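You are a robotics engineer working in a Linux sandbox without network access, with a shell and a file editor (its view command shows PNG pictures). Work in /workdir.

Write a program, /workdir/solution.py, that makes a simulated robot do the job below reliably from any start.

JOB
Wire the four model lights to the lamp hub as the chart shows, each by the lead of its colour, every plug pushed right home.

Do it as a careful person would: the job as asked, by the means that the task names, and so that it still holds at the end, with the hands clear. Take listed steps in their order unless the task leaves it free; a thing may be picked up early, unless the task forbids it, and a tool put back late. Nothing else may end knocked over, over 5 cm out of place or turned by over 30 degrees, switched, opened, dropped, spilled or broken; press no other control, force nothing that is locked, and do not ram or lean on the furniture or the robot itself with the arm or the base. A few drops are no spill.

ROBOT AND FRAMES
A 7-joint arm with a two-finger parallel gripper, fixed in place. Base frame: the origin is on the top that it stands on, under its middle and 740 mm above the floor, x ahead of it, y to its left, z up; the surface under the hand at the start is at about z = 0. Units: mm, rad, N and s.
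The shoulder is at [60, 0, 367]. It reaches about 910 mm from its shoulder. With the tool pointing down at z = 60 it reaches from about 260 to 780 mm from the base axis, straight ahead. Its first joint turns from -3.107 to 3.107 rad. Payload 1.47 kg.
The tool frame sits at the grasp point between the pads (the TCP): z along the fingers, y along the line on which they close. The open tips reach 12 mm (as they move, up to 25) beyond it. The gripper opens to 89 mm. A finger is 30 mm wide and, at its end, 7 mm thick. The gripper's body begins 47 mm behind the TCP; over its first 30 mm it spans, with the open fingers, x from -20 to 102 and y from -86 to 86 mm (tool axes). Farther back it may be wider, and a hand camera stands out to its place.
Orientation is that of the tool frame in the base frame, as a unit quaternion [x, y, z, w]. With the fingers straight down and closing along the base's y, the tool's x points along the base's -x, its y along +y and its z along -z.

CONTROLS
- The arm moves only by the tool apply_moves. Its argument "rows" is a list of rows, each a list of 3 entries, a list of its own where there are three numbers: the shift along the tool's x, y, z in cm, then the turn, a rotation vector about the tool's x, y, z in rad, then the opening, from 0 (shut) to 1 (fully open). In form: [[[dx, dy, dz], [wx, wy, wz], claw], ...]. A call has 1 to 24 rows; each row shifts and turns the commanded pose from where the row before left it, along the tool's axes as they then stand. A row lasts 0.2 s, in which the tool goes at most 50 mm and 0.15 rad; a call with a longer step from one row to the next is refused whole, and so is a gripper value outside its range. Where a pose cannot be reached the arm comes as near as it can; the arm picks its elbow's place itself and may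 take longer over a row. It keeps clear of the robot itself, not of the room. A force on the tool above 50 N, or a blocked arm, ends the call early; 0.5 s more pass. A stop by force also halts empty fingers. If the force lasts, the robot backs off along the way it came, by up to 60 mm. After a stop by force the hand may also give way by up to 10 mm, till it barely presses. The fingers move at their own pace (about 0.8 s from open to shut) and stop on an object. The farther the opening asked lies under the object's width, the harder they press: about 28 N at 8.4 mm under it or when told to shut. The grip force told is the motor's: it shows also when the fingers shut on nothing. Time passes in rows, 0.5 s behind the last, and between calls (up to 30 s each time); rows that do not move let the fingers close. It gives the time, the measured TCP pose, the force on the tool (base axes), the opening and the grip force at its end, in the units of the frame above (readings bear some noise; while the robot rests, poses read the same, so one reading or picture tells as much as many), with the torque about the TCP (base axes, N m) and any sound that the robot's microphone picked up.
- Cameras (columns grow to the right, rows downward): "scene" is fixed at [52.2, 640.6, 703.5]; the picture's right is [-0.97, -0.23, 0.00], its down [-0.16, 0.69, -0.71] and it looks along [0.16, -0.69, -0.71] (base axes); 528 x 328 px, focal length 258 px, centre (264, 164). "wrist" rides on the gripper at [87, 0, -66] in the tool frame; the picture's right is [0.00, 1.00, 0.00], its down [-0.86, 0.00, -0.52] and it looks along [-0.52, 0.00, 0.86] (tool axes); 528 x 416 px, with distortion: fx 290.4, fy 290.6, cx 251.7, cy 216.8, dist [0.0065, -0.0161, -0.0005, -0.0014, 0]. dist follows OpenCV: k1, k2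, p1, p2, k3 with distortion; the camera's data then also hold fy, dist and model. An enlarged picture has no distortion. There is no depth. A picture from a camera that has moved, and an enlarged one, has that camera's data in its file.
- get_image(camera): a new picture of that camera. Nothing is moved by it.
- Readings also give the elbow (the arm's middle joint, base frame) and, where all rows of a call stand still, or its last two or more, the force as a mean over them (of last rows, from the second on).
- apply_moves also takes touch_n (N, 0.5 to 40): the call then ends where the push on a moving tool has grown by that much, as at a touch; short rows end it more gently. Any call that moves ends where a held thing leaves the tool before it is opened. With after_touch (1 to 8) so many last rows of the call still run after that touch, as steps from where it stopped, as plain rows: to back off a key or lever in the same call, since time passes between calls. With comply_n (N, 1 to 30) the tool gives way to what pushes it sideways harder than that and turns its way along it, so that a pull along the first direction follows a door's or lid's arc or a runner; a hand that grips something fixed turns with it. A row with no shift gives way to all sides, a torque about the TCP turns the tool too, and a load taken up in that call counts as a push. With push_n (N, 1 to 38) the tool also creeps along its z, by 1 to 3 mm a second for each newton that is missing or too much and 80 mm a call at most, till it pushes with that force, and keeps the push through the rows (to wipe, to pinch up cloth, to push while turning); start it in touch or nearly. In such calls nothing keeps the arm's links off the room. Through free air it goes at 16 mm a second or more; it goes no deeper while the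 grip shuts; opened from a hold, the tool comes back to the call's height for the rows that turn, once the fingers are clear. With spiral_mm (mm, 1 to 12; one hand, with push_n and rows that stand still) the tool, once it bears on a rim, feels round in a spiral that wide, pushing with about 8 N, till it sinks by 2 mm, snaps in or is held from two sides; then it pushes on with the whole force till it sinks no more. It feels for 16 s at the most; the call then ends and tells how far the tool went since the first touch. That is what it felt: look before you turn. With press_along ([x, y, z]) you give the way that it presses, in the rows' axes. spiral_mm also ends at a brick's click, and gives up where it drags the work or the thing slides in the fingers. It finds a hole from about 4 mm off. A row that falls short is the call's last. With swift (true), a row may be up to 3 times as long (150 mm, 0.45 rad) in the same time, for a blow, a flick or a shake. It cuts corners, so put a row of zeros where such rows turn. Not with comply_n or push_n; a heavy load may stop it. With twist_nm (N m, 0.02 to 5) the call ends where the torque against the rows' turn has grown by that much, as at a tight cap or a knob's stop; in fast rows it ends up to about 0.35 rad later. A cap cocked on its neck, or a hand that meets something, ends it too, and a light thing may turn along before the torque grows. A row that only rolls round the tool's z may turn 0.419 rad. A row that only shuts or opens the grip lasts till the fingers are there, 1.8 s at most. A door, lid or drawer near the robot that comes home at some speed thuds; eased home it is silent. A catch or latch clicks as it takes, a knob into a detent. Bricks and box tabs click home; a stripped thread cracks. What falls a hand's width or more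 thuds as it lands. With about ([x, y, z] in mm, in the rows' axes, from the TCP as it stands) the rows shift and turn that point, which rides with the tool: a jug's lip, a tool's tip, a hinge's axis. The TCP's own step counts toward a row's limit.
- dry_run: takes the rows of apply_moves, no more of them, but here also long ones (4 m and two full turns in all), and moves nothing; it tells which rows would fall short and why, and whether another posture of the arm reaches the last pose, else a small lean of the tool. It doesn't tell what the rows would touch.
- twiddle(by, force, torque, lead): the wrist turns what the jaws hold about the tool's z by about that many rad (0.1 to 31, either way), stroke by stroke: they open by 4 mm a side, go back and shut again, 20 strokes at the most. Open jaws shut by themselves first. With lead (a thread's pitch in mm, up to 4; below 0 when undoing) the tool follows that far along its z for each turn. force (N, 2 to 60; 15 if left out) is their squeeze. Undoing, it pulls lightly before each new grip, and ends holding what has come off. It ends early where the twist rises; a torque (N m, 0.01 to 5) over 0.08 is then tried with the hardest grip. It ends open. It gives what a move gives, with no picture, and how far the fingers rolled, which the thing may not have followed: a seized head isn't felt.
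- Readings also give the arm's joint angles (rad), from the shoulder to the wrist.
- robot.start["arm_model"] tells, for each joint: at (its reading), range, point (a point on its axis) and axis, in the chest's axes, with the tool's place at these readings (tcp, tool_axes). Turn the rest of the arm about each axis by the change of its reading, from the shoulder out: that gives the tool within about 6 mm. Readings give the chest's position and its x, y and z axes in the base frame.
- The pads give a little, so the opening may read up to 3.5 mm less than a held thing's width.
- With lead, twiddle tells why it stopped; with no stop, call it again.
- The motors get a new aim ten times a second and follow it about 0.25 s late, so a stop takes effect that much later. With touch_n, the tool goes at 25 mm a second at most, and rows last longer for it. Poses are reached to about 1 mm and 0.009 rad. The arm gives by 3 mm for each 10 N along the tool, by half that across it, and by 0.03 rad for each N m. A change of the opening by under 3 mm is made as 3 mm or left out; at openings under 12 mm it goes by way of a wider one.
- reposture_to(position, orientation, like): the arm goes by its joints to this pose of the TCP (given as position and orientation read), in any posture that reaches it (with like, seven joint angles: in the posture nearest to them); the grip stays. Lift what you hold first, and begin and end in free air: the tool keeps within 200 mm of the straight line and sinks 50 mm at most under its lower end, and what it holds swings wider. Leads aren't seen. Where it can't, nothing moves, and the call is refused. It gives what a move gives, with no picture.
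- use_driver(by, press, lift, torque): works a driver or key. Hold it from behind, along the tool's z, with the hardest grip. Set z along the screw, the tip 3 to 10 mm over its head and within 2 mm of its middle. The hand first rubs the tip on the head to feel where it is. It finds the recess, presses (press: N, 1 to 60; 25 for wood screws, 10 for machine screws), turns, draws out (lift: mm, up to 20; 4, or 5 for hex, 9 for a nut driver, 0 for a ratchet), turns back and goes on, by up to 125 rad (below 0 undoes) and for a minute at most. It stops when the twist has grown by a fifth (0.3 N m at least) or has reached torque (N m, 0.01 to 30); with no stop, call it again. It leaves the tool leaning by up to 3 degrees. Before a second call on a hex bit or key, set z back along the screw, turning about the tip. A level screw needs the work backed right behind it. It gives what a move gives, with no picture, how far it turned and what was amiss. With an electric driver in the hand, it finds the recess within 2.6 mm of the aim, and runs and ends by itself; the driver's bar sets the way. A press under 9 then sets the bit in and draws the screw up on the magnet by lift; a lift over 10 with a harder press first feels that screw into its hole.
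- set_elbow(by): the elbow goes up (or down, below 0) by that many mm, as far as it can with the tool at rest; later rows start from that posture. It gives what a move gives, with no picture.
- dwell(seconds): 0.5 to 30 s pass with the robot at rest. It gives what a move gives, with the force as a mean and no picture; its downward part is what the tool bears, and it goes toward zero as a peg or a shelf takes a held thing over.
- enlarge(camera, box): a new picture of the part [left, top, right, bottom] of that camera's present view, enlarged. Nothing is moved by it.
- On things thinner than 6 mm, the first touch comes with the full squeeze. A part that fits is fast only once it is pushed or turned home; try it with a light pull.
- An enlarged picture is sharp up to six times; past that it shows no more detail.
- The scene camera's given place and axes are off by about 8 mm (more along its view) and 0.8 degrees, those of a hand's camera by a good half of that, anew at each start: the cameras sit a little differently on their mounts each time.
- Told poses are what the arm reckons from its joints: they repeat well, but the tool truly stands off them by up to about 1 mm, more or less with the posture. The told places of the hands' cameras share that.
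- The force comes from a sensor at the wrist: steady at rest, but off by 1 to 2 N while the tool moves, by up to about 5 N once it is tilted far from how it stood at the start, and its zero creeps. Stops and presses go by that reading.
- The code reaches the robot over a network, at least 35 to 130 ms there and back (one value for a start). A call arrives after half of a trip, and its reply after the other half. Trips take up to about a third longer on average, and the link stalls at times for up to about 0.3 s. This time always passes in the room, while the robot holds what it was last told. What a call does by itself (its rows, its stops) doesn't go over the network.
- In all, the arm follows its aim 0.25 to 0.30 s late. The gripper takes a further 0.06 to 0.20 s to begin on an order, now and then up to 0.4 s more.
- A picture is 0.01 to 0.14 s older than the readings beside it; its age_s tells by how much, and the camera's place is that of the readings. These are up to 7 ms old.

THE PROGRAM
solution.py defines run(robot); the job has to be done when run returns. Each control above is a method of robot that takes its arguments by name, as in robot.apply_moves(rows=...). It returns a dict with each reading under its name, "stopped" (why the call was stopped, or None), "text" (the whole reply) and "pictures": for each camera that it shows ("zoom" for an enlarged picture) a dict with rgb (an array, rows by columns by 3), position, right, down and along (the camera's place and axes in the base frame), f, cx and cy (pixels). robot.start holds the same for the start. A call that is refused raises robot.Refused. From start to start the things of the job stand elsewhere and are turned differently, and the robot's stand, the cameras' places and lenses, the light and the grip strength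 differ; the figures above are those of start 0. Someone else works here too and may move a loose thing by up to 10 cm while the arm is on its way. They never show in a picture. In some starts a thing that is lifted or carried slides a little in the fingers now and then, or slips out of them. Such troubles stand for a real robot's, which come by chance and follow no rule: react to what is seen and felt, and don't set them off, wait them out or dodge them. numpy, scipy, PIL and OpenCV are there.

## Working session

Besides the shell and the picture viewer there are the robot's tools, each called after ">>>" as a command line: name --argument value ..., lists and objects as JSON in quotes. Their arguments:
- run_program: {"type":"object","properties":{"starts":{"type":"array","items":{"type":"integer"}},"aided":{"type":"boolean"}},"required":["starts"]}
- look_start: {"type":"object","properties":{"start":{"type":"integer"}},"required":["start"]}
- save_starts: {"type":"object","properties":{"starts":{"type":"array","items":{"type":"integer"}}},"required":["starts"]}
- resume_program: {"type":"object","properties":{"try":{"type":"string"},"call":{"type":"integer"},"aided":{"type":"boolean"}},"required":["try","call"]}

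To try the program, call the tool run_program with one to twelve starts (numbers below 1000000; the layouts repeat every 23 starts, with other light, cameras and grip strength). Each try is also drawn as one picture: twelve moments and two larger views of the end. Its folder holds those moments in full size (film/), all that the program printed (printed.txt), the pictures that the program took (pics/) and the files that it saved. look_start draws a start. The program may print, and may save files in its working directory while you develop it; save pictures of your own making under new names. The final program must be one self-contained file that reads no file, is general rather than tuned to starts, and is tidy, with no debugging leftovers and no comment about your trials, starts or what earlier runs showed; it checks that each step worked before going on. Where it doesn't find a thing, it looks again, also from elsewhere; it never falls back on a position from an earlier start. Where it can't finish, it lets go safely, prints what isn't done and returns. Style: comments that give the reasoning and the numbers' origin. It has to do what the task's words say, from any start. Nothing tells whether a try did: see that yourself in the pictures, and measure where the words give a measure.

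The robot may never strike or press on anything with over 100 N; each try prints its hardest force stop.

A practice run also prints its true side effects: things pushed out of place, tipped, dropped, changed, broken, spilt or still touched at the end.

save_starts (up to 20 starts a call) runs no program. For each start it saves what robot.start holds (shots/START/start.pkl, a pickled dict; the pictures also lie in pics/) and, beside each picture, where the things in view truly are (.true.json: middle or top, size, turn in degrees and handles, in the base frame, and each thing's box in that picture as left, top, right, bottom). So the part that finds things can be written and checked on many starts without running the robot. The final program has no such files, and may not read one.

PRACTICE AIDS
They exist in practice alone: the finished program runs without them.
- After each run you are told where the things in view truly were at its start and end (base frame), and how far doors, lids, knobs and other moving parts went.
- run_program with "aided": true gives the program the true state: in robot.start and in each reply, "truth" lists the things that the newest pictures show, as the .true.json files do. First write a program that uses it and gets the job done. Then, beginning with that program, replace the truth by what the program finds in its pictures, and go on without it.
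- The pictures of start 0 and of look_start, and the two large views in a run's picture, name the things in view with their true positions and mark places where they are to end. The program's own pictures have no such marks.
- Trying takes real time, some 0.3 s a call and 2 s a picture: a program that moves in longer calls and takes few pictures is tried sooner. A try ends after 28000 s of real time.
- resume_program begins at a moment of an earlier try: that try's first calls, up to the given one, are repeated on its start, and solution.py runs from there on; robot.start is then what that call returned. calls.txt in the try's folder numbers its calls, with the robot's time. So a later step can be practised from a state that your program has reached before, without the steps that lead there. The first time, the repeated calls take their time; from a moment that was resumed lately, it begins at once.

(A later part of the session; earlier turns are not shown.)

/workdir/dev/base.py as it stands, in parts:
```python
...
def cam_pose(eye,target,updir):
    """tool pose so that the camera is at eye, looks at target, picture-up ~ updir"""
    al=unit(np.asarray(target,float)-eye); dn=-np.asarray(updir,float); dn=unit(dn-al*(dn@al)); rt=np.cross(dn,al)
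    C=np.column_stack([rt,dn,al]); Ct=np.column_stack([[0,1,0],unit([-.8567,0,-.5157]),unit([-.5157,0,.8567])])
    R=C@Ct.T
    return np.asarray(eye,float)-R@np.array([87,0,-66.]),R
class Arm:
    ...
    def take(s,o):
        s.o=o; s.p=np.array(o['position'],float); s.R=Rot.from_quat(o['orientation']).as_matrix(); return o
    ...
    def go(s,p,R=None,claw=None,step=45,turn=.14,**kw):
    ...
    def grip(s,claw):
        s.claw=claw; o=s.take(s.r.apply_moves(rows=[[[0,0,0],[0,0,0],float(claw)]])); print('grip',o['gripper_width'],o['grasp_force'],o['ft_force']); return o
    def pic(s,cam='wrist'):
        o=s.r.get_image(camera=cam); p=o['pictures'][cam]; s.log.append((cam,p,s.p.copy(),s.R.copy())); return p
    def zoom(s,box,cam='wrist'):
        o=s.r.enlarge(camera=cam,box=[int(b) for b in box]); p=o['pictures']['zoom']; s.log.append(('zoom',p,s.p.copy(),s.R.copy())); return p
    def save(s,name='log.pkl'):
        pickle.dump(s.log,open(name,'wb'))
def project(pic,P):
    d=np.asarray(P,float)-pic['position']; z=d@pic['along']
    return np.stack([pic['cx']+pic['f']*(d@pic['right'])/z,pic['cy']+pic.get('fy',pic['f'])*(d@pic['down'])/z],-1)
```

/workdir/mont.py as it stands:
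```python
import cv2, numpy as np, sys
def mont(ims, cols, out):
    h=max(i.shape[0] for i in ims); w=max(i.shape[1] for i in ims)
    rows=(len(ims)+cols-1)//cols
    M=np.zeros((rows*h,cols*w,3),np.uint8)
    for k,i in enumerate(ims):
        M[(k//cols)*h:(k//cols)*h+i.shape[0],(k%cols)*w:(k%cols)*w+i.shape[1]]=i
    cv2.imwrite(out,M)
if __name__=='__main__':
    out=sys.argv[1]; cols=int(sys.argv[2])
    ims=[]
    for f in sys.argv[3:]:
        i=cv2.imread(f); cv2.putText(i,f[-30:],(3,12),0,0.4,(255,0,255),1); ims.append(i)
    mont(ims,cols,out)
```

>>> run_program --starts '[0]'

```text
start 0: the program ran to its end; ended at 10 s after 21 calls; force stops 0; side effects: none; picture: runs/004_start0/film.png
truly, at the start (base frame, mm): blue lead middle [315.0, -18.0, 2.0]; blue plug middle [449.0, -30.0, 7.0], turned 145.0 degrees; blue plug middle [429.0, -74.0, 7.0], turned 67.0 degrees; red lead middle [255.0, 64.0, 2.0]; red plug middle [387.0, 89.0, 7.0], turned 8.0 degrees; red plug middle [380.0, 41.0, 7.0], turned -99.0 degrees; yellow lead middle [683.0, -18.0, 3.0]; yellow plug middle [550.0, -43.0, 7.0], turned -162.0 degrees; yellow plug middle [575.0, -85.0, 7.0], turned 48.0 degrees; green lead middle [592.0, 18.0, 3.0]; green plug middle [474.0, 83.0, 7.0], turned -115.0 degrees; green plug middle [466.0, 36.0, 7.0], turned -71.0 degrees; wiring chart middle [401.0, -367.0, 133.0], turned -180.0 degrees
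truly, at the end (base frame, mm): blue lead middle [315.0, -18.0, 2.0]; blue plug middle [449.0, -30.0, 7.0], turned 145.0 degrees; blue plug middle [429.0, -74.0, 7.0], turned 67.0 degrees; red lead middle [255.0, 64.0, 2.0]; red plug middle [387.0, 89.0, 7.0], turned 8.0 degrees; red plug middle [380.0, 41.0, 7.0], turned -99.0 degrees; yellow lead middle [683.0, -18.0, 3.0]; yellow plug middle [550.0, -43.0, 7.0], turned -162.0 degrees; yellow plug middle [575.0, -85.0, 7.0], turned 48.0 degrees; green lead middle [592.0, 18.0, 3.0]; green plug middle [474.0, 83.0, 7.0], turned -115.0 degrees; green plug middle [466.0, 36.0, 7.0], turned -71.0 degrees; wiring chart middle [401.0, -367.0, 133.0], turned -180.0 degrees; pencil middle [-50.0, -280.0, 4.0], turned -160.0 degrees
go [450   0 300] err [-0.2  0.4 -0.3] 0.005 F [0.5, 0.2, 0.3] w 88.8 q [-1.552, -1.072, 1.19, 2.283, 0.953, 1.504, 2.37] t 1.2 []
time: 1.2
position: [449.8, 0.4, 299.7]
orientation: [0.0, 1.0, -0.002, 0.0]
ft_force: [0.5, 0.2, 0.3]
moment: [-0.03, 0.07, 0.0]
gripper_width: 88.8
grasp_force: 0.1
joint angles: [-1.552, -1.072, 1.19, 2.283, 0.953, 1.504, 2.37]
elbow: [104.0, 249.0, 524.0]
joints allow a turn about the tool's z of: [0.873, -6.109]
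chest position: [0.0, 0.2, 367.0]
chest axes: [[1.0, 0.0, 0.0], [0.0, 1.0, 0.0], [0.0, 0.0, 1.0]]
every row is in reach
would fall short: row 10, 11, 12 (row 10: joint 7 at its end (1 is at the shoulder); short by 8.0 mm and 0.122 rad; another posture of the arm reaches the last pose)
go [ 480.  -100.5  298.6] err [-7.7 23.4 -0.6] 0.389 F [0.0, 0.0, 0.0] w 88.8 q [-2.527, -1.721, 0.972, 1.941, 1.541, 2.616, 3.058] t 4.0 []
{'position': array([447.3, -32.2, 393.6]), 'right': array([0.9295, 0.3614, 0.0744]), 'down': array([ 0.3524, -0.9293,  0.1108]), 'along': array([ 0.1092, -0.0768, -0.9911]), 'f': 580.6, 'cx': 238.7, 'cy': 226.6, 'age_s': 0.121, 'rgb': (419, 528, 3)}
{'position': array([447.2, -32.3, 393.4]), 'right': array([0.9294, 0.3615, 0.0746]), 'down': array([ 0.3526, -0.9293,  0.1104]), 'along': array([ 0.1092, -0.0763, -0.9911]), 'f': 1518.4, 'cx': 272.4, 'cy': -173.4, 'age_s': 0.111, 'rgb': (419, 528, 3)}
{'position': array([447.2, -32.3, 393.4]), 'right': array([0.9293, 0.3617, 0.0748]), 'down': array([ 0.3528, -0.9292,  0.1103]), 'along': array([ 0.1093, -0.0761, -0.9911]), 'f': 283.2, 'cx': 249.2, 'cy': 218.1, 'age_s': 0.101, 'rgb': (419, 528, 3)}
go [ 250.  -138.5  144.1] err [22.6  7.5 15. ] 0.053 F [-0.2, 0.2, -0.2] w 88.8 q [-2.004, -1.738, 1.372, 2.791, 1.429, 1.951, 3.019] t 6.5 []
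go [ 480.  -138.5  144.1] err [-181.4    5.3   14.1] 0.045 F [0.0, -0.1, 0.0] w 88.8 q [-2.084, -2.023, 1.349, 2.716, 1.559, 2.218, 3.063] t 7.7 []
go [ 700.  -138.5  144.1] err [-397.8    4.6   14.1] 0.049 F [-0.5, 0.2, 0.0] w 88.8 q [-2.093, -2.016, 1.349, 2.705, 1.564, 2.215, 3.065] t 8.7 []
go [461.1 -65.6  94.8] err [-157.1  -68.3   63.5] 0.255 F [-0.1, 0.1, -0.1] w 88.8 q [-2.103, -2.009, 1.347, 2.695, 1.56, 2.218, 3.056] t 9.8 []
```

```bash
cd /workdir; ls runs/004_start0 runs/004_start0/pics; cat runs/004_start0/calls.txt | cut -c1-200; python3 mont.py v/a.png 3 $(ls runs/004_start0/pics/*.png | sed -n '3,11p')
```

```text
runs/004_start0:
calls.txt
film
film.png
log.pkl
pics
printed.txt
solution.py

runs/004_start0/pics:
000_scene.json
000_scene.png
000_wrist.json
000_wrist.png
005_wrist.json
005_wrist.png
006_scene.json
006_scene.png
007_zoom.json
007_zoom.png
008_zoom.json
008_zoom.png
009_zoom.json
009_zoom.png
011_wrist.json
011_wrist.png
012_zoom.json
012_zoom.png
014_wrist.json
014_wrist.png
015_zoom.json
015_zoom.png
017_wrist.json
017_wrist.png
018_zoom.json
018_zoom.png
021_wrist.json
021_wrist.png
022_zoom.json
022_zoom.png
1 1.2 s apply_moves
2 1.3 s dry_run
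3 1.4 s dry_run
4 4.0 s apply_moves
5 4.1 s get_image
6 4.2 s get_image
7 4.3 s enlarge
8 4.4 s enlarge
9 4.5 s enlarge
10 6.5 s apply_moves
11 6.6 s get_image
12 6.7 s enlarge
13 7.7 s apply_moves
14 7.8 s get_image
15 7.8 s enlarge
16 8.7 s apply_moves
17 8.8 s get_image
18 8.9 s enlarge
19 9.8 s apply_moves
20 9.8 s get_image
21 9.9 s enlarge
```

View /workdir/v/a.png

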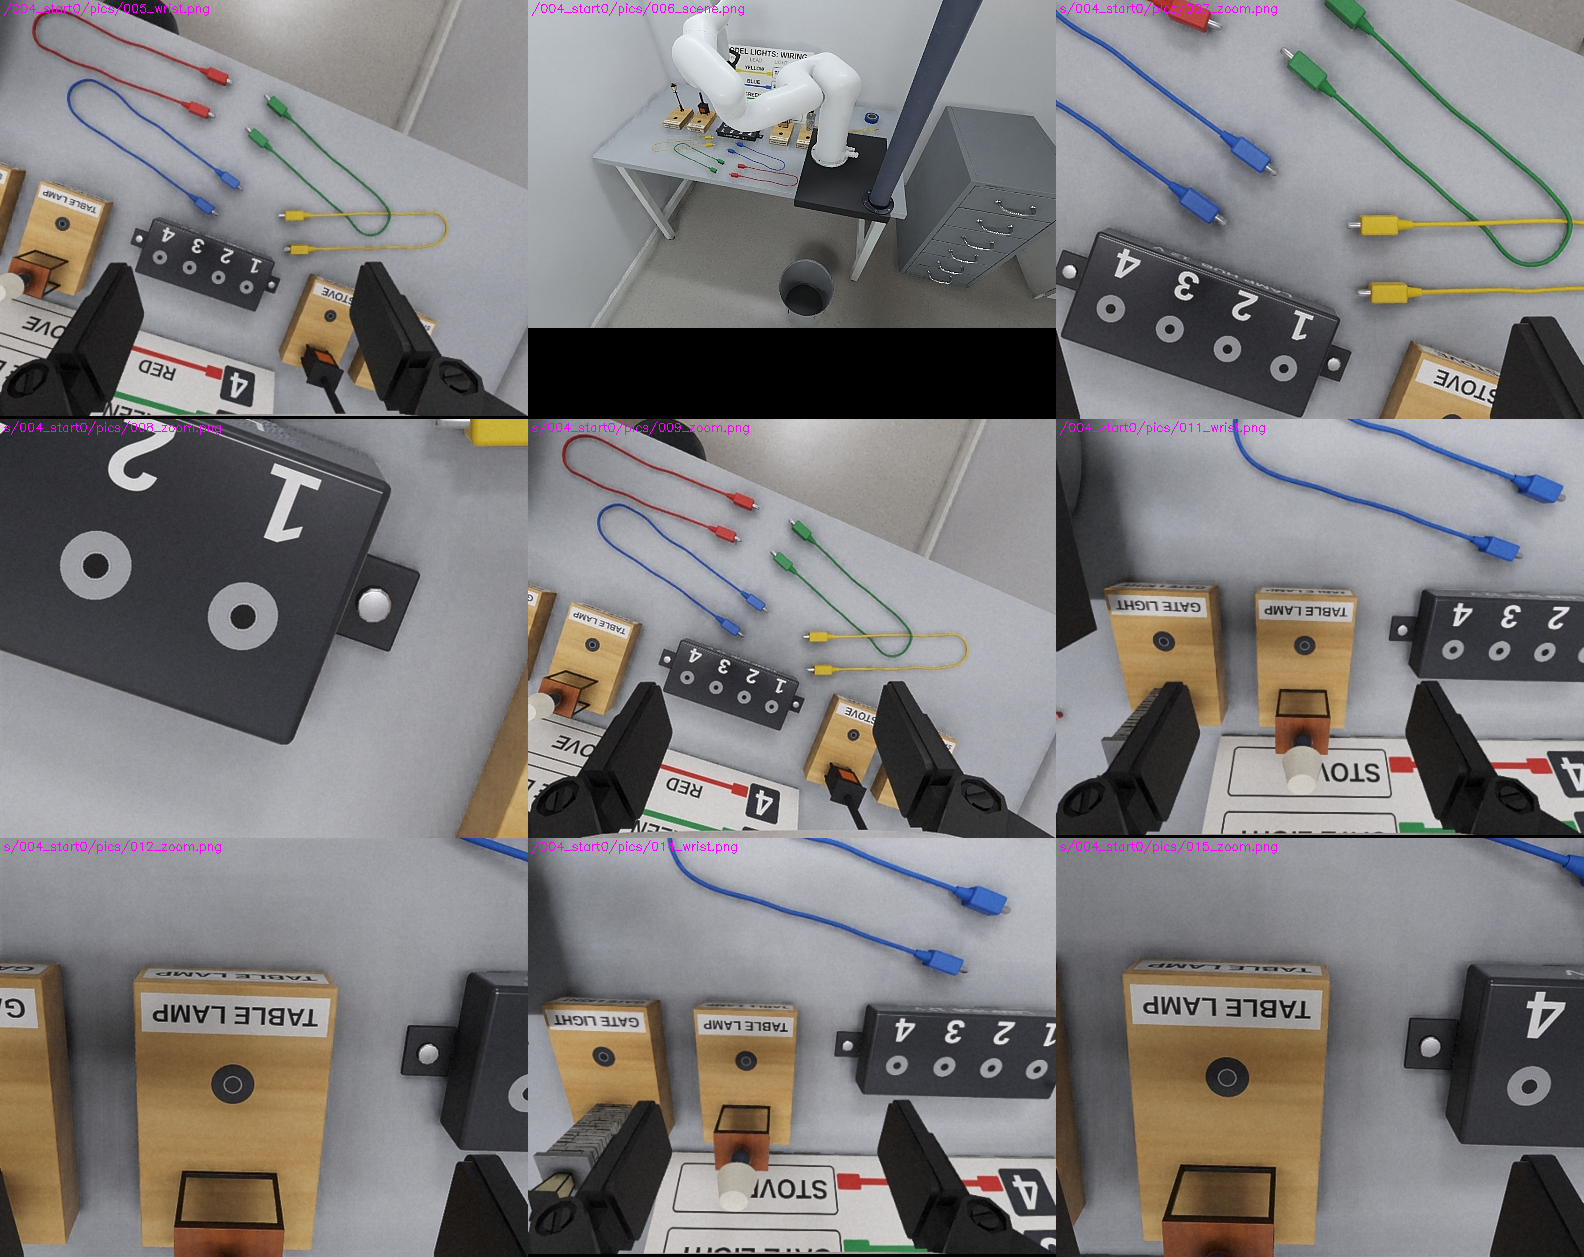

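```bash
cd /workdir; cat > dev/k0.py <<'E'
import pickle, numpy as np
from scipy.spatial.transform import Rotation as Rot
np.set_printoptions(precision=2,suppress=True,linewidth=150)
for s in (0,1,3):
    d=pickle.load(open(f'shots/{s}/start.pkl','rb')); m=d['arm_model']
    P=np.array(m['point']); A=np.array(m['axis']); A/=np.linalg.norm(A,axis=1)[:,None]; q=-np.array(m['at'])
    R=np.eye(3); t=np.zeros(3)
    for i in range(7):
        print(i,R@P[i]+t,R@A[i])
        Ri=Rot.from_rotvec(A[i]*q[i]).as_matrix()
        t=t+R@(P[i]-Ri@P[i]); R=R@Ri
    print(R@m['tcp']+t); print(R@np.array(m['tool_axes']).T)
    print(m['range'])
for s in range(23):
    d=pickle.load(open(f'shots/{s}/start.pkl','rb')); print(s,d['joint angles'],d['elbow'],d['chest position'],d['arm_model']['point'][0],d['orientation'],d['pictures']['wrist']['f'],d['pictures']['scene']['f'],d['pictures']['scene']['rgb'].shape,d['pictures']['wrist']['rgb'].shape,d['gripper_width'])
E
python3 dev/k0.py
```

```text
0 [60.  0.  0.] [0. 0. 1.]
1 [60.  0.  0.] [-0.  1.  0.]
2 [ 60.04   0.03 293.02] [-0.  0.  1.]
3 [112.48   0.05 293.06] [-0.  1. -0.]
4 [ 34.98   0.04 635.59] [-0. -0.  1.]
5 [ 34.98   0.04 635.59] [-0.  1. -0.]
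6 [-41.06   0.08 732.55] [-0. -0.  1.]
[-41.11   0.12 882.35]
[[-1.  0. -0.]
 [-0. -1. -0.]
 [-0. -0.  1.]]
[[-3.05433, 3.05433], [-2.02458, 2.05949], [-3.05433, 3.05433], [-0.05236, 3.15905], [-3.05433, 3.05433], [-1.65806, 3.10669], [-3.05433, 3.05433]]
0 [60.  0.  0.] [0. 0. 1.]
1 [60.  0.  0.] [-0.  1.  0.]
2 [ 59.99  -0.04 293.  ] [0. 0. 1.]
3 [112.49  -0.02 293.  ] [-0.  1. -0.]
4 [ 34.91   0.   635.45] [ 0. -0.  1.]
5 [ 34.91   0.   635.45] [-0.  1. -0.]
6 [-41.1    0.   732.47] [-0.  0.  1.]
[-41.13  -0.04 882.27]
[[-1.  0. -0.]
 [-0. -1.  0.]
 [-0.  0.  1.]]
[[-3.05433, 3.05433], [-2.02458, 2.05949], [-3.05433, 3.05433], [-0.05236, 3.15905], [-3.05433, 3.05433], [-1.65806, 3.10669], [-3.05433, 3.05433]]
0 [60.  0.  0.] [0. 0. 1.]
1 [60.  0.  0.] [0. 1. 0.]
2 [ 59.94  -0.01 293.01] [-0. -0.  1.]
3 [112.51  -0.07 293.03] [0. 1. 0.]
4 [ 34.95   0.03 635.51] [-0.  0.  1.]
5 [ 34.95   0.03 635.51] [ 0.  1. -0.]
6 [-41.07   0.04 732.53] [-0.  0.  1.]
[-41.07   0.12 882.33]
[[-1. -0. -0.]
 [ 0. -1.  0.]
 [-0.  0.  1.]]
[[-3.05433, 3.05433], [-2.02458, 2.05949], [-3.05433, 3.05433], [-0.05236, 3.15905], [-3.05433, 3.05433], [-1.65806, 3.10669], [-3.05433, 3.05433]]
0 [-1.834, -0.929, 1.197, 2.211, 0.848, 1.447, 2.159] [164.9, 203.1, 558.0] [0.0, 0.2, 367.0] [60.0, 0.0, 0.0] [-0.001, 1.0, 0.0, -0.001] 290.4 257.7 (328, 528, 3) (416, 528, 3) 88.8
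1 [0.976, -0.545, -0.525, 2.538, -0.295, 1.101, -2.489] [19.1, -108.0, 641.0] [0.1, 0.1, 367.1] [60.0, 0.0, 0.0] [0.002, 1.0, 0.001, 0.001] 290.4 249.1 (328, 528, 3) (416, 528, 3) 88.8
2 [0.436, 0.049, 0.159, 1.993, -0.009, 1.098, -2.543] [116.0, 35.1, 657.0] [0.0, 0.1, 367.0] [60.0, 0.0, 0.0] [0.0, 1.0, 0.0, 0.001] 290.4 196.3 (328, 528, 3) (416, 528, 3) 88.9
3 [0.684, -0.197, 0.091, 2.457, 0.023, 0.881, -2.382] [51.8, -0.1, 665.3] [-0.0, -0.1, 367.1] [60.0, 0.0, 0.0] [0.0, 1.0, 0.0, 0.0] 290.4 222.0 (328, 528, 3) (416, 528, 3) 88.9
4 [0.73, -0.033, 0.096, 2.105, 0.003, 1.072, -2.318] [88.1, 32.0, 662.0] [0.1, -0.0, 366.9] [60.0, 0.0, 0.0] [0.0, 1.0, -0.001, -0.001] 290.4 252.3 (328, 528, 3) (416, 528, 3) 88.8
5 [0.789, -0.119, 0.108, 2.255, 0.016, 1.005, -2.253] [67.9, 16.0, 663.9] [0.0, -0.1, 366.9] [60.0, 0.0, 0.0] [0.0, 1.0, 0.0, 0.0] 290.4 263.1 (328, 528, 3) (416, 528, 3) 88.9
6 [-0.922, -0.325, 0.267, 2.349, 0.093, 1.11, 2.429] [44.0, 44.2, 661.1] [-0.0, 0.0, 366.9] [60.0, 0.0, 0.0] [-0.001, 1.0, 0.001, -0.002] 290.4 241.2 (328, 528, 3) (416, 528, 3) 88.7
7 [0.916, -0.222, -0.328, 2.217, -0.077, 1.133, -2.506] [63.8, -22.8, 664.2] [0.1, 0.1, 367.1] [60.0, 0.0, 0.0] [0.004, 1.0, 0.002, 0.001] 290.4 175.9 (328, 528, 3) (416, 528, 3) 88.8
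8 [0.808, -0.052, 0.124, 2.059, 0.007, 1.134, -2.213] [81.0, 31.0, 662.1] [0.1, 0.1, 367.2] [60.0, 0.0, 0.0] [0.0, 1.0, 0.0, 0.0] 290.4 228.2 (328, 528, 3) (416, 528, 3) 88.9
9 [-0.88, -0.421, 0.204, 2.461, 0.094, 1.094, 2.405] [21.9, 62.9, 656.0] [0.1, -0.1, 367.2] [60.0, 0.0, 0.0] [0.0, 1.0, 0.0, 0.001] 290.4 197.7 (328, 528, 3) (416, 528, 3) 88.7
10 [1.023, -0.534, -0.443, 2.44, -0.236, 1.201, -2.419] [23.1, -104.1, 643.1] [-0.1, 0.2, 367.2] [60.0, 0.0, 0.0] [0.0, 1.0, 0.0, 0.0] 290.4 272.0 (328, 528, 3) (416, 528, 3) 88.8
11 [0.984, -0.585, -0.478, 2.623, -0.291, 1.068, -2.419] [12.1, -116.1, 637.1] [0.2, 0.1, 366.9] [60.0, 0.0, 0.0] [0.001, 1.0, 0.001, 0.0] 290.4 267.7 (328, 528, 3) (416, 528, 3) 88.9
12 [0.745, -0.208, 0.101, 2.475, 0.026, 0.873, -2.313] [50.1, -2.2, 665.0] [-0.1, 0.0, 367.0] [60.0, 0.0, 0.0] [0.001, 1.0, 0.0, 0.001] 290.4 244.5 (328, 528, 3) (416, 528, 3) 88.9
13 [-1.719, -0.939, 1.255, 2.265, 0.895, 1.386, 2.258] [143.2, 217.1, 552.9] [0.1, 0.2, 366.9] [60.0, 0.0, 0.0] [0.0, 1.0, 0.0, 0.0] 290.4 217.5 (328, 528, 3) (416, 528, 3) 88.8
14 [-1.674, 0.728, 1.723, 2.292, -0.81, 1.14, -2.628] [92.1, -192.9, 591.0] [-0.1, -0.1, 366.9] [60.0, 0.0, 0.0] [0.001, 1.0, 0.0, 0.0] 290.4 235.6 (328, 528, 3) (416, 528, 3) 88.8
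15 [1.344, -0.595, -1.234, 2.318, -0.621, 1.133, -2.667] [74.0, -157.0, 619.2] [0.0, -0.1, 367.1] [60.0, 0.0, 0.0] [0.002, 1.0, 0.001, -0.002] 290.4 210.5 (328, 528, 3) (416, 528, 3) 89.0
16 [1.262, -0.283, 0.11, 2.503, 0.038, 0.92, -1.796] [44.9, -28.0, 663.0] [-0.0, -0.1, 366.9] [60.0, 0.0, 0.0] [-0.001, 1.0, 0.0, 0.0] 290.4 175.9 (328, 528, 3) (416, 528, 3) 88.7
17 [0.422, 0.021, 0.122, 2.126, 0.0, 0.995, -2.594] [111.0, 29.9, 659.0] [0.1, -0.1, 367.0] [60.0, 0.0, 0.0] [0.002, 1.0, 0.001, -0.001] 290.4 236.3 (328, 528, 3) (416, 528, 3) 89.0
18 [0.162, 0.073, 0.323, 2.061, -0.028, 1.011, -2.644] [127.1, 28.2, 656.1] [0.3, -0.0, 367.0] [60.0, 0.0, 0.0] [0.0, 1.0, 0.0, 0.0] 290.4 206.0 (328, 528, 3) (416, 528, 3) 88.9
19 [1.545, -0.77, -1.143, 2.19, -0.7, 1.388, -2.45] [103.0, -189.1, 592.8] [0.2, 0.1, 366.9] [60.0, 0.0, 0.0] [0.0, 1.0, 0.0, 0.0] 290.4 252.9 (328, 528, 3) (416, 528, 3) 88.9
20 [0.058, 0.126, 0.415, 2.119, -0.066, 0.908, -2.63] [143.1, 26.0, 652.1] [0.1, -0.0, 366.8] [60.0, 0.0, 0.0] [0.0, 1.0, 0.0, 0.001] 290.4 266.7 (328, 528, 3) (416, 528, 3) 88.8
21 [1.559, 1.079, -1.955, 2.213, 0.956, 1.553, 2.395] [111.9, 247.9, 523.0] [-0.1, -0.1, 367.0] [60.0, 0.0, 0.0] [0.0, 1.0, 0.001, 0.0] 290.4 208.5 (328, 528, 3) (416, 528, 3) 88.8
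22 [-0.908, -0.222, 0.415, 2.248, 0.101, 1.1, 2.592] [65.9, 26.8, 663.2] [0.1, -0.1, 367.0] [60.0, 0.0, 0.0] [0.0, 1.0, 0.001, 0.0] 290.4 219.2 (328, 528, 3) (416, 528, 3) 88.8
```

```bash
cd /workdir; ls runs/004_start0/film; python3 -c "
import cv2; print(cv2.imread('runs/004_start0/film.png').shape)"
```

```text
00_0s.png
01_0s.png
02_4s.png
03_4s.png
04_4s.png
05_4s.png
06_10s.png
07_10s.png
08_10s.png
09_10s.png
10_10s.png
11_10s.png
(1000, 1280, 3)
```

View /workdir/runs/004_start0/film.png

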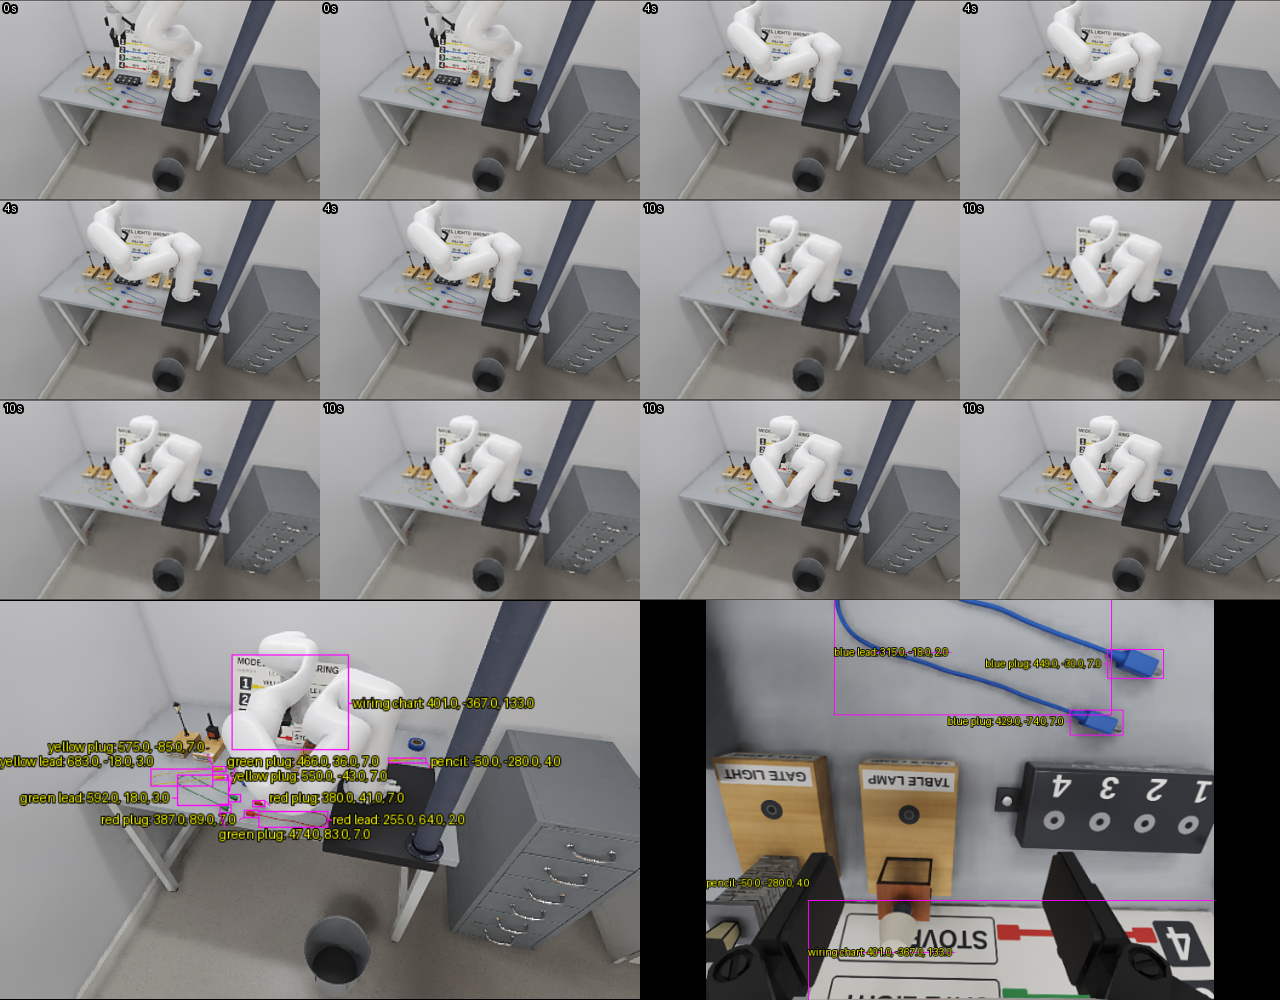

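```bash
cd /workdir; cat >> dev/base.py <<'E'
class Kin:
    def __init__(s,start):
        m=start['arm_model']; P=np.array(m['point'])+start['chest position']; A=np.array(m['axis']); A/=np.linalg.norm(A,axis=1)[:,None]
        s.P,s.A,s.q0=P,A,np.array(m['at']); s.tcp=np.array(m['tcp'])+start['chest position']; s.Rt=Rot.from_matrix(np.array(m['tool_axes']).T).as_matrix()
        s.lo,s.hi=np.array(m['range']).T
        s.K=np.array([[[0,-a[2],a[1]],[a[2],0,-a[0]],[-a[1],a[0],0]] for a in A]); s.K2=s.K@s.K
    def fk(s,q):
        d=q-s.q0; Rs=np.eye(3)+np.sin(d)[:,None,None]*s.K+(1-np.cos(d))[:,None,None]*s.K2
        R=np.eye(3); t=np.zeros(3); P=np.empty((7,3)); A=np.empty((7,3))
        for i in range(7):
            P[i]=R@s.P[i]+t; A[i]=R@s.A[i]; R=R@Rs[i]; t=P[i]-R@s.P[i]
        return R@s.tcp+t,R@s.Rt,P,A
    def ik(s,p,R,q=None,it=60):
        if q is None:
            q=np.array([np.arctan2(p[1],p[0]-60),0.2,0,2.0,0,1.0,0.])
            _,R0,_,A=s.fk(q); x=R0.T@R[:,0]; q[6]=np.clip(np.arctan2(x[1],x[0]),-2.8,2.8)
        q=q.copy()
        for k in range(it):
            t,Rq,P,A=s.fk(q)
            e=np.r_[(p-t)/300,Rot.from_matrix(R@Rq.T).as_rotvec()]
            J=np.vstack([np.cross(A,t-P).T/300,A.T])
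            Ji=J.T@np.linalg.inv(J@J.T+1e-3*np.eye(6))
            g=np.zeros(7); g[2]=-q[2]*.5
            dq=Ji@e+(g-Ji@(J@g))*(k<it-10)
            dq*=min(1,.4/np.abs(dq).max()); q=np.clip(q+dq,s.lo+.05,s.hi-.05)
        return q,np.linalg.norm(e)*300
def repost(a,k,p,R):
    q,e=k.ik(np.array(p,float),R); print('ik',q.round(2),round(e,1))
    o=a.take(a.r.reposture_to(position=[float(x) for x in p],orientation=[float(x) for x in Rot.from_matrix(R).as_quat()],like=[float(x) for x in q]))
    print('repost',o['position'],o['joint angles'],o['time'])
E
cat > dev/e1.py <<'E'
def run(robot):
    a=Arm(robot); k=Kin(robot.start)
    a.go([450,0,400])
    p,R=cam_pose(np.array([480,0,480.]),[480,-50,0],[1,0,0])
    repost(a,k,p,R); a.pic(); a.pic('scene'); a.zoom([180,20,380,180],'scene')
    def view(eye,t,up,z=None):
        p,R=cam_pose(np.array(eye,float),t,up); print('ik',k.ik(p,R)[0].round(2)); a.go(p,R); pic=a.pic()
        if z:
            c=project(pic,t); a.zoom([c[0]-z,c[1]-z*.79,c[0]+z,c[1]+z*.79])
    view([680,-100,300],[680,-180,30],[1,0,0],100)
    view([480,-100,300],[480,-160,30],[1,0,0],100)
    view([330,-100,300],[280,-180,30],[1,0,0],100)
    view([400,50,300],[280,-180,30],[0,-1,1],100)
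    view([330,60,150],[280,-180,50],[0,-1,1],100)
    a.pic('scene'); a.zoom([180,20,380,180],'scene')
    view([480,60,150],[480,-160,30],[0,-1,1],100)
    view([680,60,150],[680,-180,50],[0,-1,1],100)
    view([480,-60,220],[680,-200,60],[1,0,1],100)
    view([440,-30,170],[440,-50,6],[1,0,0],60)
    a.grip(0); a.pic(); a.grip(13/88.8); a.pic(); a.zoom([186,170,318,275]);  a.grip(25/88.8); a.pic()
    a.zoom([200,60,290,140],'scene')
    a.save()
E
cat dev/base.py dev/e1.py > solution.py
```

```text
(no output)
```

>>> run_program --starts '[0]'

```text
start 0: the program crashed; ended at 16 s after 25 calls; force stops 0; side effects: none; picture: runs/005_start0/film.png
truly, at the start (base frame, mm): blue lead middle [315.0, -18.0, 2.0]; blue plug middle [449.0, -30.0, 7.0], turned 145.0 degrees; blue plug middle [429.0, -74.0, 7.0], turned 67.0 degrees; red lead middle [255.0, 64.0, 2.0]; red plug middle [387.0, 89.0, 7.0], turned 8.0 degrees; red plug middle [380.0, 41.0, 7.0], turned -99.0 degrees; yellow lead middle [683.0, -18.0, 3.0]; yellow plug middle [550.0, -43.0, 7.0], turned -162.0 degrees; yellow plug middle [575.0, -85.0, 7.0], turned 48.0 degrees; green lead middle [592.0, 18.0, 3.0]; green plug middle [474.0, 83.0, 7.0], turned -115.0 degrees; green plug middle [466.0, 36.0, 7.0], turned -71.0 degrees; wiring chart middle [401.0, -367.0, 133.0], turned -180.0 degrees
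truly, at the end (base frame, mm): blue lead middle [315.0, -18.0, 2.0]; blue plug middle [449.0, -30.0, 7.0], turned 145.0 degrees; blue plug middle [429.0, -74.0, 7.0], turned 67.0 degrees; red lead middle [255.0, 64.0, 2.0]; red plug middle [387.0, 89.0, 7.0], turned 8.0 degrees; red plug middle [380.0, 41.0, 7.0], turned -99.0 degrees; yellow lead middle [683.0, -18.0, 3.0]; yellow plug middle [550.0, -43.0, 7.0], turned -162.0 degrees; yellow plug middle [575.0, -85.0, 7.0], turned 48.0 degrees; green lead middle [592.0, 18.0, 3.0]; green plug middle [474.0, 83.0, 7.0], turned -115.0 degrees; green plug middle [466.0, 36.0, 7.0], turned -71.0 degrees; wiring chart middle [401.0, -367.0, 133.0], turned -180.0 degrees; pencil middle [-50.0, -280.0, 4.0], turned -160.0 degrees
go [450   0 400] err [0.  0.3 0.4] 0.005 F [-0.1, 0.1, 0.0] w 88.8 q [-1.595, -1.014, 1.016, 2.063, 0.815, 1.714, 2.403] t 1.4 []
ik [ 0.   -0.73  0.    2.72 -0.16  0.61  0.08] 0.0
repost [439.3, -10.6, 379.2] [-0.003, -0.735, 0.009, 2.724, -0.15, 0.613, 0.075] 4.9
ik [-0.3   0.38 -0.    2.13 -1.14  0.09  0.73]
go [ 639.5 -128.8  202.8] err [ 0.4 -0.5 -1.1] 0.006 F [0.2, 0.4, 0.9] w 88.8 q [-0.239, 0.377, -0.066, 2.135, -1.079, 0.068, 0.682] t 7.2 []
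ik [-0.21 -0.12  0.    2.93  0.3  -0.25 -0.58]
go [ 439.5 -122.   201. ] err [-0.2  1.7  1. ] 0.004 F [0.4, 0.4, 0.2] w 88.8 q [-0.098, -0.056, -0.396, 2.555, -2.34, -0.091, 1.803] t 9.3 []
ik [-0.49 -1.97 -0.1   3.11 -0.17  1.24 -0.5 ]
go [ 272.4 -126.4  211.1] err [-0.3  1.2 -0.6] 0.008 F [0.2, 0.2, 0.3] w 88.8 q [-1.272, -0.642, 0.384, 2.957, -2.292, -0.464, 1.475] t 11.2 []
ik [ 0.58  0.5   0.    2.14 -0.66  1.69  2.59]
go [368.5  18.3 200.4] err [ -81.5 -122.5    8.4] 1.472 F [0.1, -0.1, 0.5] w 88.8 q [-1.019, -0.744, 0.74, 2.908, -2.644, -0.323, 2.581] t 13.4 []
ik [ 0.7   1.09  0.    2.04 -0.74  1.73  2.99]
go [307.8 -15.9  74.7] err [-20.7 -88.2 134. ] 1.570 F [0.3, 0.1, 0.5] w 88.8 q [-1.019, -0.752, 0.749, 2.911, -2.639, -0.321, 2.585] t 14.5 []
ik [ 0.19  1.25  0.41  1.64 -1.34  2.06 -3.  ]
go [480.   -9.6  65.9] err [-192.9  -94.5  142.9] 1.527 F [0.0, 0.1, 0.3] w 88.8 q [-1.019, -0.752, 0.749, 2.911, -2.639, -0.321, 2.585] t 15.8 []
Traceback (most recent call last):
  File "solution.py", line 90, in run
    view([480,60,150],[480,-160,30],[0,-1,1],100)
    ~~~~^^^^^^^^^^^^^^^^^^^^^^^^^^^^^^^^^^^^^^^^^
  File "solution.py", line 83, in view
    c=project(pic,t); a.zoom([c[0]-z,c[1]-z*.79,c[0]+z,c[1]+z*.79])
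                      ~~~~~~^^^^^^^^^^^^^^^^^^^^^^^^^^^^^^^^^^^^^^^
  File "solution.py", line 39, in zoom
    o=s.r.enlarge(camera=cam,box=[int(b) for b in box]); p=o['pictures']['zoom']; s.log.append(('zoom',p,s.p.copy(),s.R.copy())); return p
Refused: -55 is not a number from 0 to 416
```

```bash
cd /workdir; cat > dev/e1.py <<'E'
def run(robot):
    a=Arm(robot); k=Kin(robot.start)
    a.go([450,0,400])
    def view(eye,t,up,z=None):
        p,R=cam_pose(np.array(eye,float),t,up)
        try: repost(a,k,p,R)
        except robot.Refused as e: print('refused',e); return
        pic=a.pic()
        if z:
            c=project(pic,t); a.zoom([c[0]-z,c[1]-z*.79,c[0]+z,c[1]+z*.79])
    view([480,-20,480],[480,-50,0],[0,-1,0])
    a.pic('scene'); a.zoom([180,20,380,180],'scene')
    view([650,-100,300],[680,-180,30],[.5,-1,0],100)
    view([480,-100,300],[480,-160,30],[0,-1,0],100)
    view([330,-100,300],[300,-180,30],[0,-1,0],100)
    view([330,50,300],[300,-180,30],[0,-1,1],100)
    view([320,40,190],[300,-180,50],[0,-1,1],100)
    a.pic('scene'); a.zoom([180,20,380,180],'scene')
    view([480,40,190],[480,-160,30],[0,-1,1],100)
    view([580,20,190],[680,-180,50],[0,-1,1],100)
    view([480,-60,240],[680,-200,60],[1,0,1],100)
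    view([440,-30,170],[440,-50,6],[0,-1,0],60)
    a.grip(0); a.pic(); a.grip(13/88.8); a.pic(); a.zoom([186,170,318,275]);  a.grip(25/88.8); a.pic()
    a.zoom([200,60,290,140],'scene')
    a.save()
E
cat dev/base.py dev/e1.py > solution.py
```

```text
(no output)
```

>>> run_program --starts '[0]'

```text
start 0: the program ran to its end; ended at 29 s after 42 calls; force stops 0; side effects: none; picture: runs/006_start0/film.png
truly, at the start (base frame, mm): blue lead middle [315.0, -18.0, 2.0]; blue plug middle [449.0, -30.0, 7.0], turned 145.0 degrees; blue plug middle [429.0, -74.0, 7.0], turned 67.0 degrees; red lead middle [255.0, 64.0, 2.0]; red plug middle [387.0, 89.0, 7.0], turned 8.0 degrees; red plug middle [380.0, 41.0, 7.0], turned -99.0 degrees; yellow lead middle [683.0, -18.0, 3.0]; yellow plug middle [550.0, -43.0, 7.0], turned -162.0 degrees; yellow plug middle [575.0, -85.0, 7.0], turned 48.0 degrees; green lead middle [592.0, 18.0, 3.0]; green plug middle [474.0, 83.0, 7.0], turned -115.0 degrees; green plug middle [466.0, 36.0, 7.0], turned -71.0 degrees; wiring chart middle [401.0, -367.0, 133.0], turned -180.0 degrees
truly, at the end (base frame, mm): blue lead middle [315.0, -18.0, 2.0]; blue plug middle [449.0, -30.0, 7.0], turned 145.0 degrees; blue plug middle [429.0, -74.0, 7.0], turned 67.0 degrees; red lead middle [255.0, 64.0, 2.0]; red plug middle [387.0, 89.0, 7.0], turned 8.0 degrees; red plug middle [380.0, 41.0, 7.0], turned -99.0 degrees; yellow lead middle [683.0, -18.0, 3.0]; yellow plug middle [550.0, -43.0, 7.0], turned -162.0 degrees; yellow plug middle [575.0, -85.0, 7.0], turned 48.0 degrees; green lead middle [592.0, 18.0, 3.0]; green plug middle [474.0, 83.0, 7.0], turned -115.0 degrees; green plug middle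 [466.0, 36.0, 7.0], turned -71.0 degrees; wiring chart middle [401.0, -367.0, 133.0], turned -180.0 degrees
go [450   0 400] err [0.  0.3 0.4] 0.005 F [-0.1, 0.1, 0.0] w 88.8 q [-1.595, -1.014, 1.016, 2.063, 0.815, 1.714, 2.403] t 1.4 []
ik [ 0.34 -0.08  0.    2.05 -0.57  1.42  2.07] 0.0
repost [480.3, 14.4, 376.1] [0.291, -0.077, 0.045, 2.051, -0.567, 1.419, 2.066] 4.4
ik [ 0.04  0.49 -0.    1.96 -1.28  0.81  2.14] 0.0
repost [642.1, -95.3, 190.0] [0.061, 0.487, -0.019, 1.965, -1.278, 0.801, 2.142] 6.3
ik [ 0.13  0.2   0.    2.32 -0.95  1.    2.39] 0.0
repost [480.0, -81.8, 192.3] [0.11, 0.195, 0.019, 2.33, -0.958, 0.998, 2.398] 7.8
ik [ 0.22 -0.17  0.    2.8  -0.92  1.09  2.43] 0.0
repost [317.5, -90.3, 192.1] [0.157, -0.183, 0.065, 2.805, -0.911, 1.072, 2.423] 9.4
ik [ 0.72  0.31  0.    2.43 -0.72  1.54  2.81] 0.0
repost [321.7, 15.8, 196.5] [0.716, 0.314, 0.007, 2.428, -0.719, 1.548, 2.806] 11.0
ik [ 0.79  0.84 -0.08  2.27 -0.78  1.53  3.  ] 6.0
repost [311.8, -23.9, 101.0] [0.813, 0.852, -0.099, 2.265, -0.764, 1.518, 3.014] 12.6
ik [ 0.51  0.94 -0.    1.86 -1.05  1.61  2.85] 0.0
repost [480.2, -13.9, 95.4] [0.532, 0.942, -0.03, 1.859, -1.026, 1.588, 2.836] 14.3
ik [ 0.39  1.07 -0.    1.63 -1.47  1.57  2.98] 0.0
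repost [621.3, -33.2, 103.5] [0.417, 1.077, -0.03, 1.63, -1.445, 1.557, 2.979] 15.8
ik [ 0.27  1.14 -0.29  2.48  0.48 -1.61  0.11] 47.0
repost [519.3, -107.8, 150.3] [0.764, 1.374, -0.658, 2.541, 0.644, -1.459, 0.599] 20.7
ik [ 0.27  0.48 -0.    2.35 -0.98  0.8   2.71] 0.0
repost [440.4, -2.0, 64.7] [0.286, 0.48, -0.017, 2.346, -0.969, 0.798, 2.704] 24.4
grip 0.0 22.8 [0.0, 0.0, 0.6]
grip 12.8 0.0 [-0.1, -0.1, 0.5]
grip 24.8 0.1 [0.0, 0.0, 0.5]
```

```bash
cd /workdir; ls runs/006_start0/pics/*.png | xargs -n1 basename | tr '\n' ' '; python3 mont.py v/a.png 4 $(ls runs/006_start0/pics/*.png | sed -n '3,14p');  python3 mont.py v/b.png 4 $(ls runs/006_start0/pics/*.png | sed -n '15,30p')
```

```text
000_scene.png 000_wrist.png 003_wrist.png 004_scene.png 005_zoom.png 007_wrist.png 008_zoom.png 010_wrist.png 011_zoom.png 013_wrist.png 014_zoom.png 017_wrist.png 018_zoom.png 020_wrist.png 021_zoom.png 022_scene.png 023_zoom.png 025_wrist.png 026_zoom.png 028_wrist.png 029_zoom.png 032_wrist.png 033_zoom.png 035_wrist.png 036_zoom.png 039_wrist.png 041_wrist.png 042_zoom.png 044_wrist.png 045_zoom.png 
```

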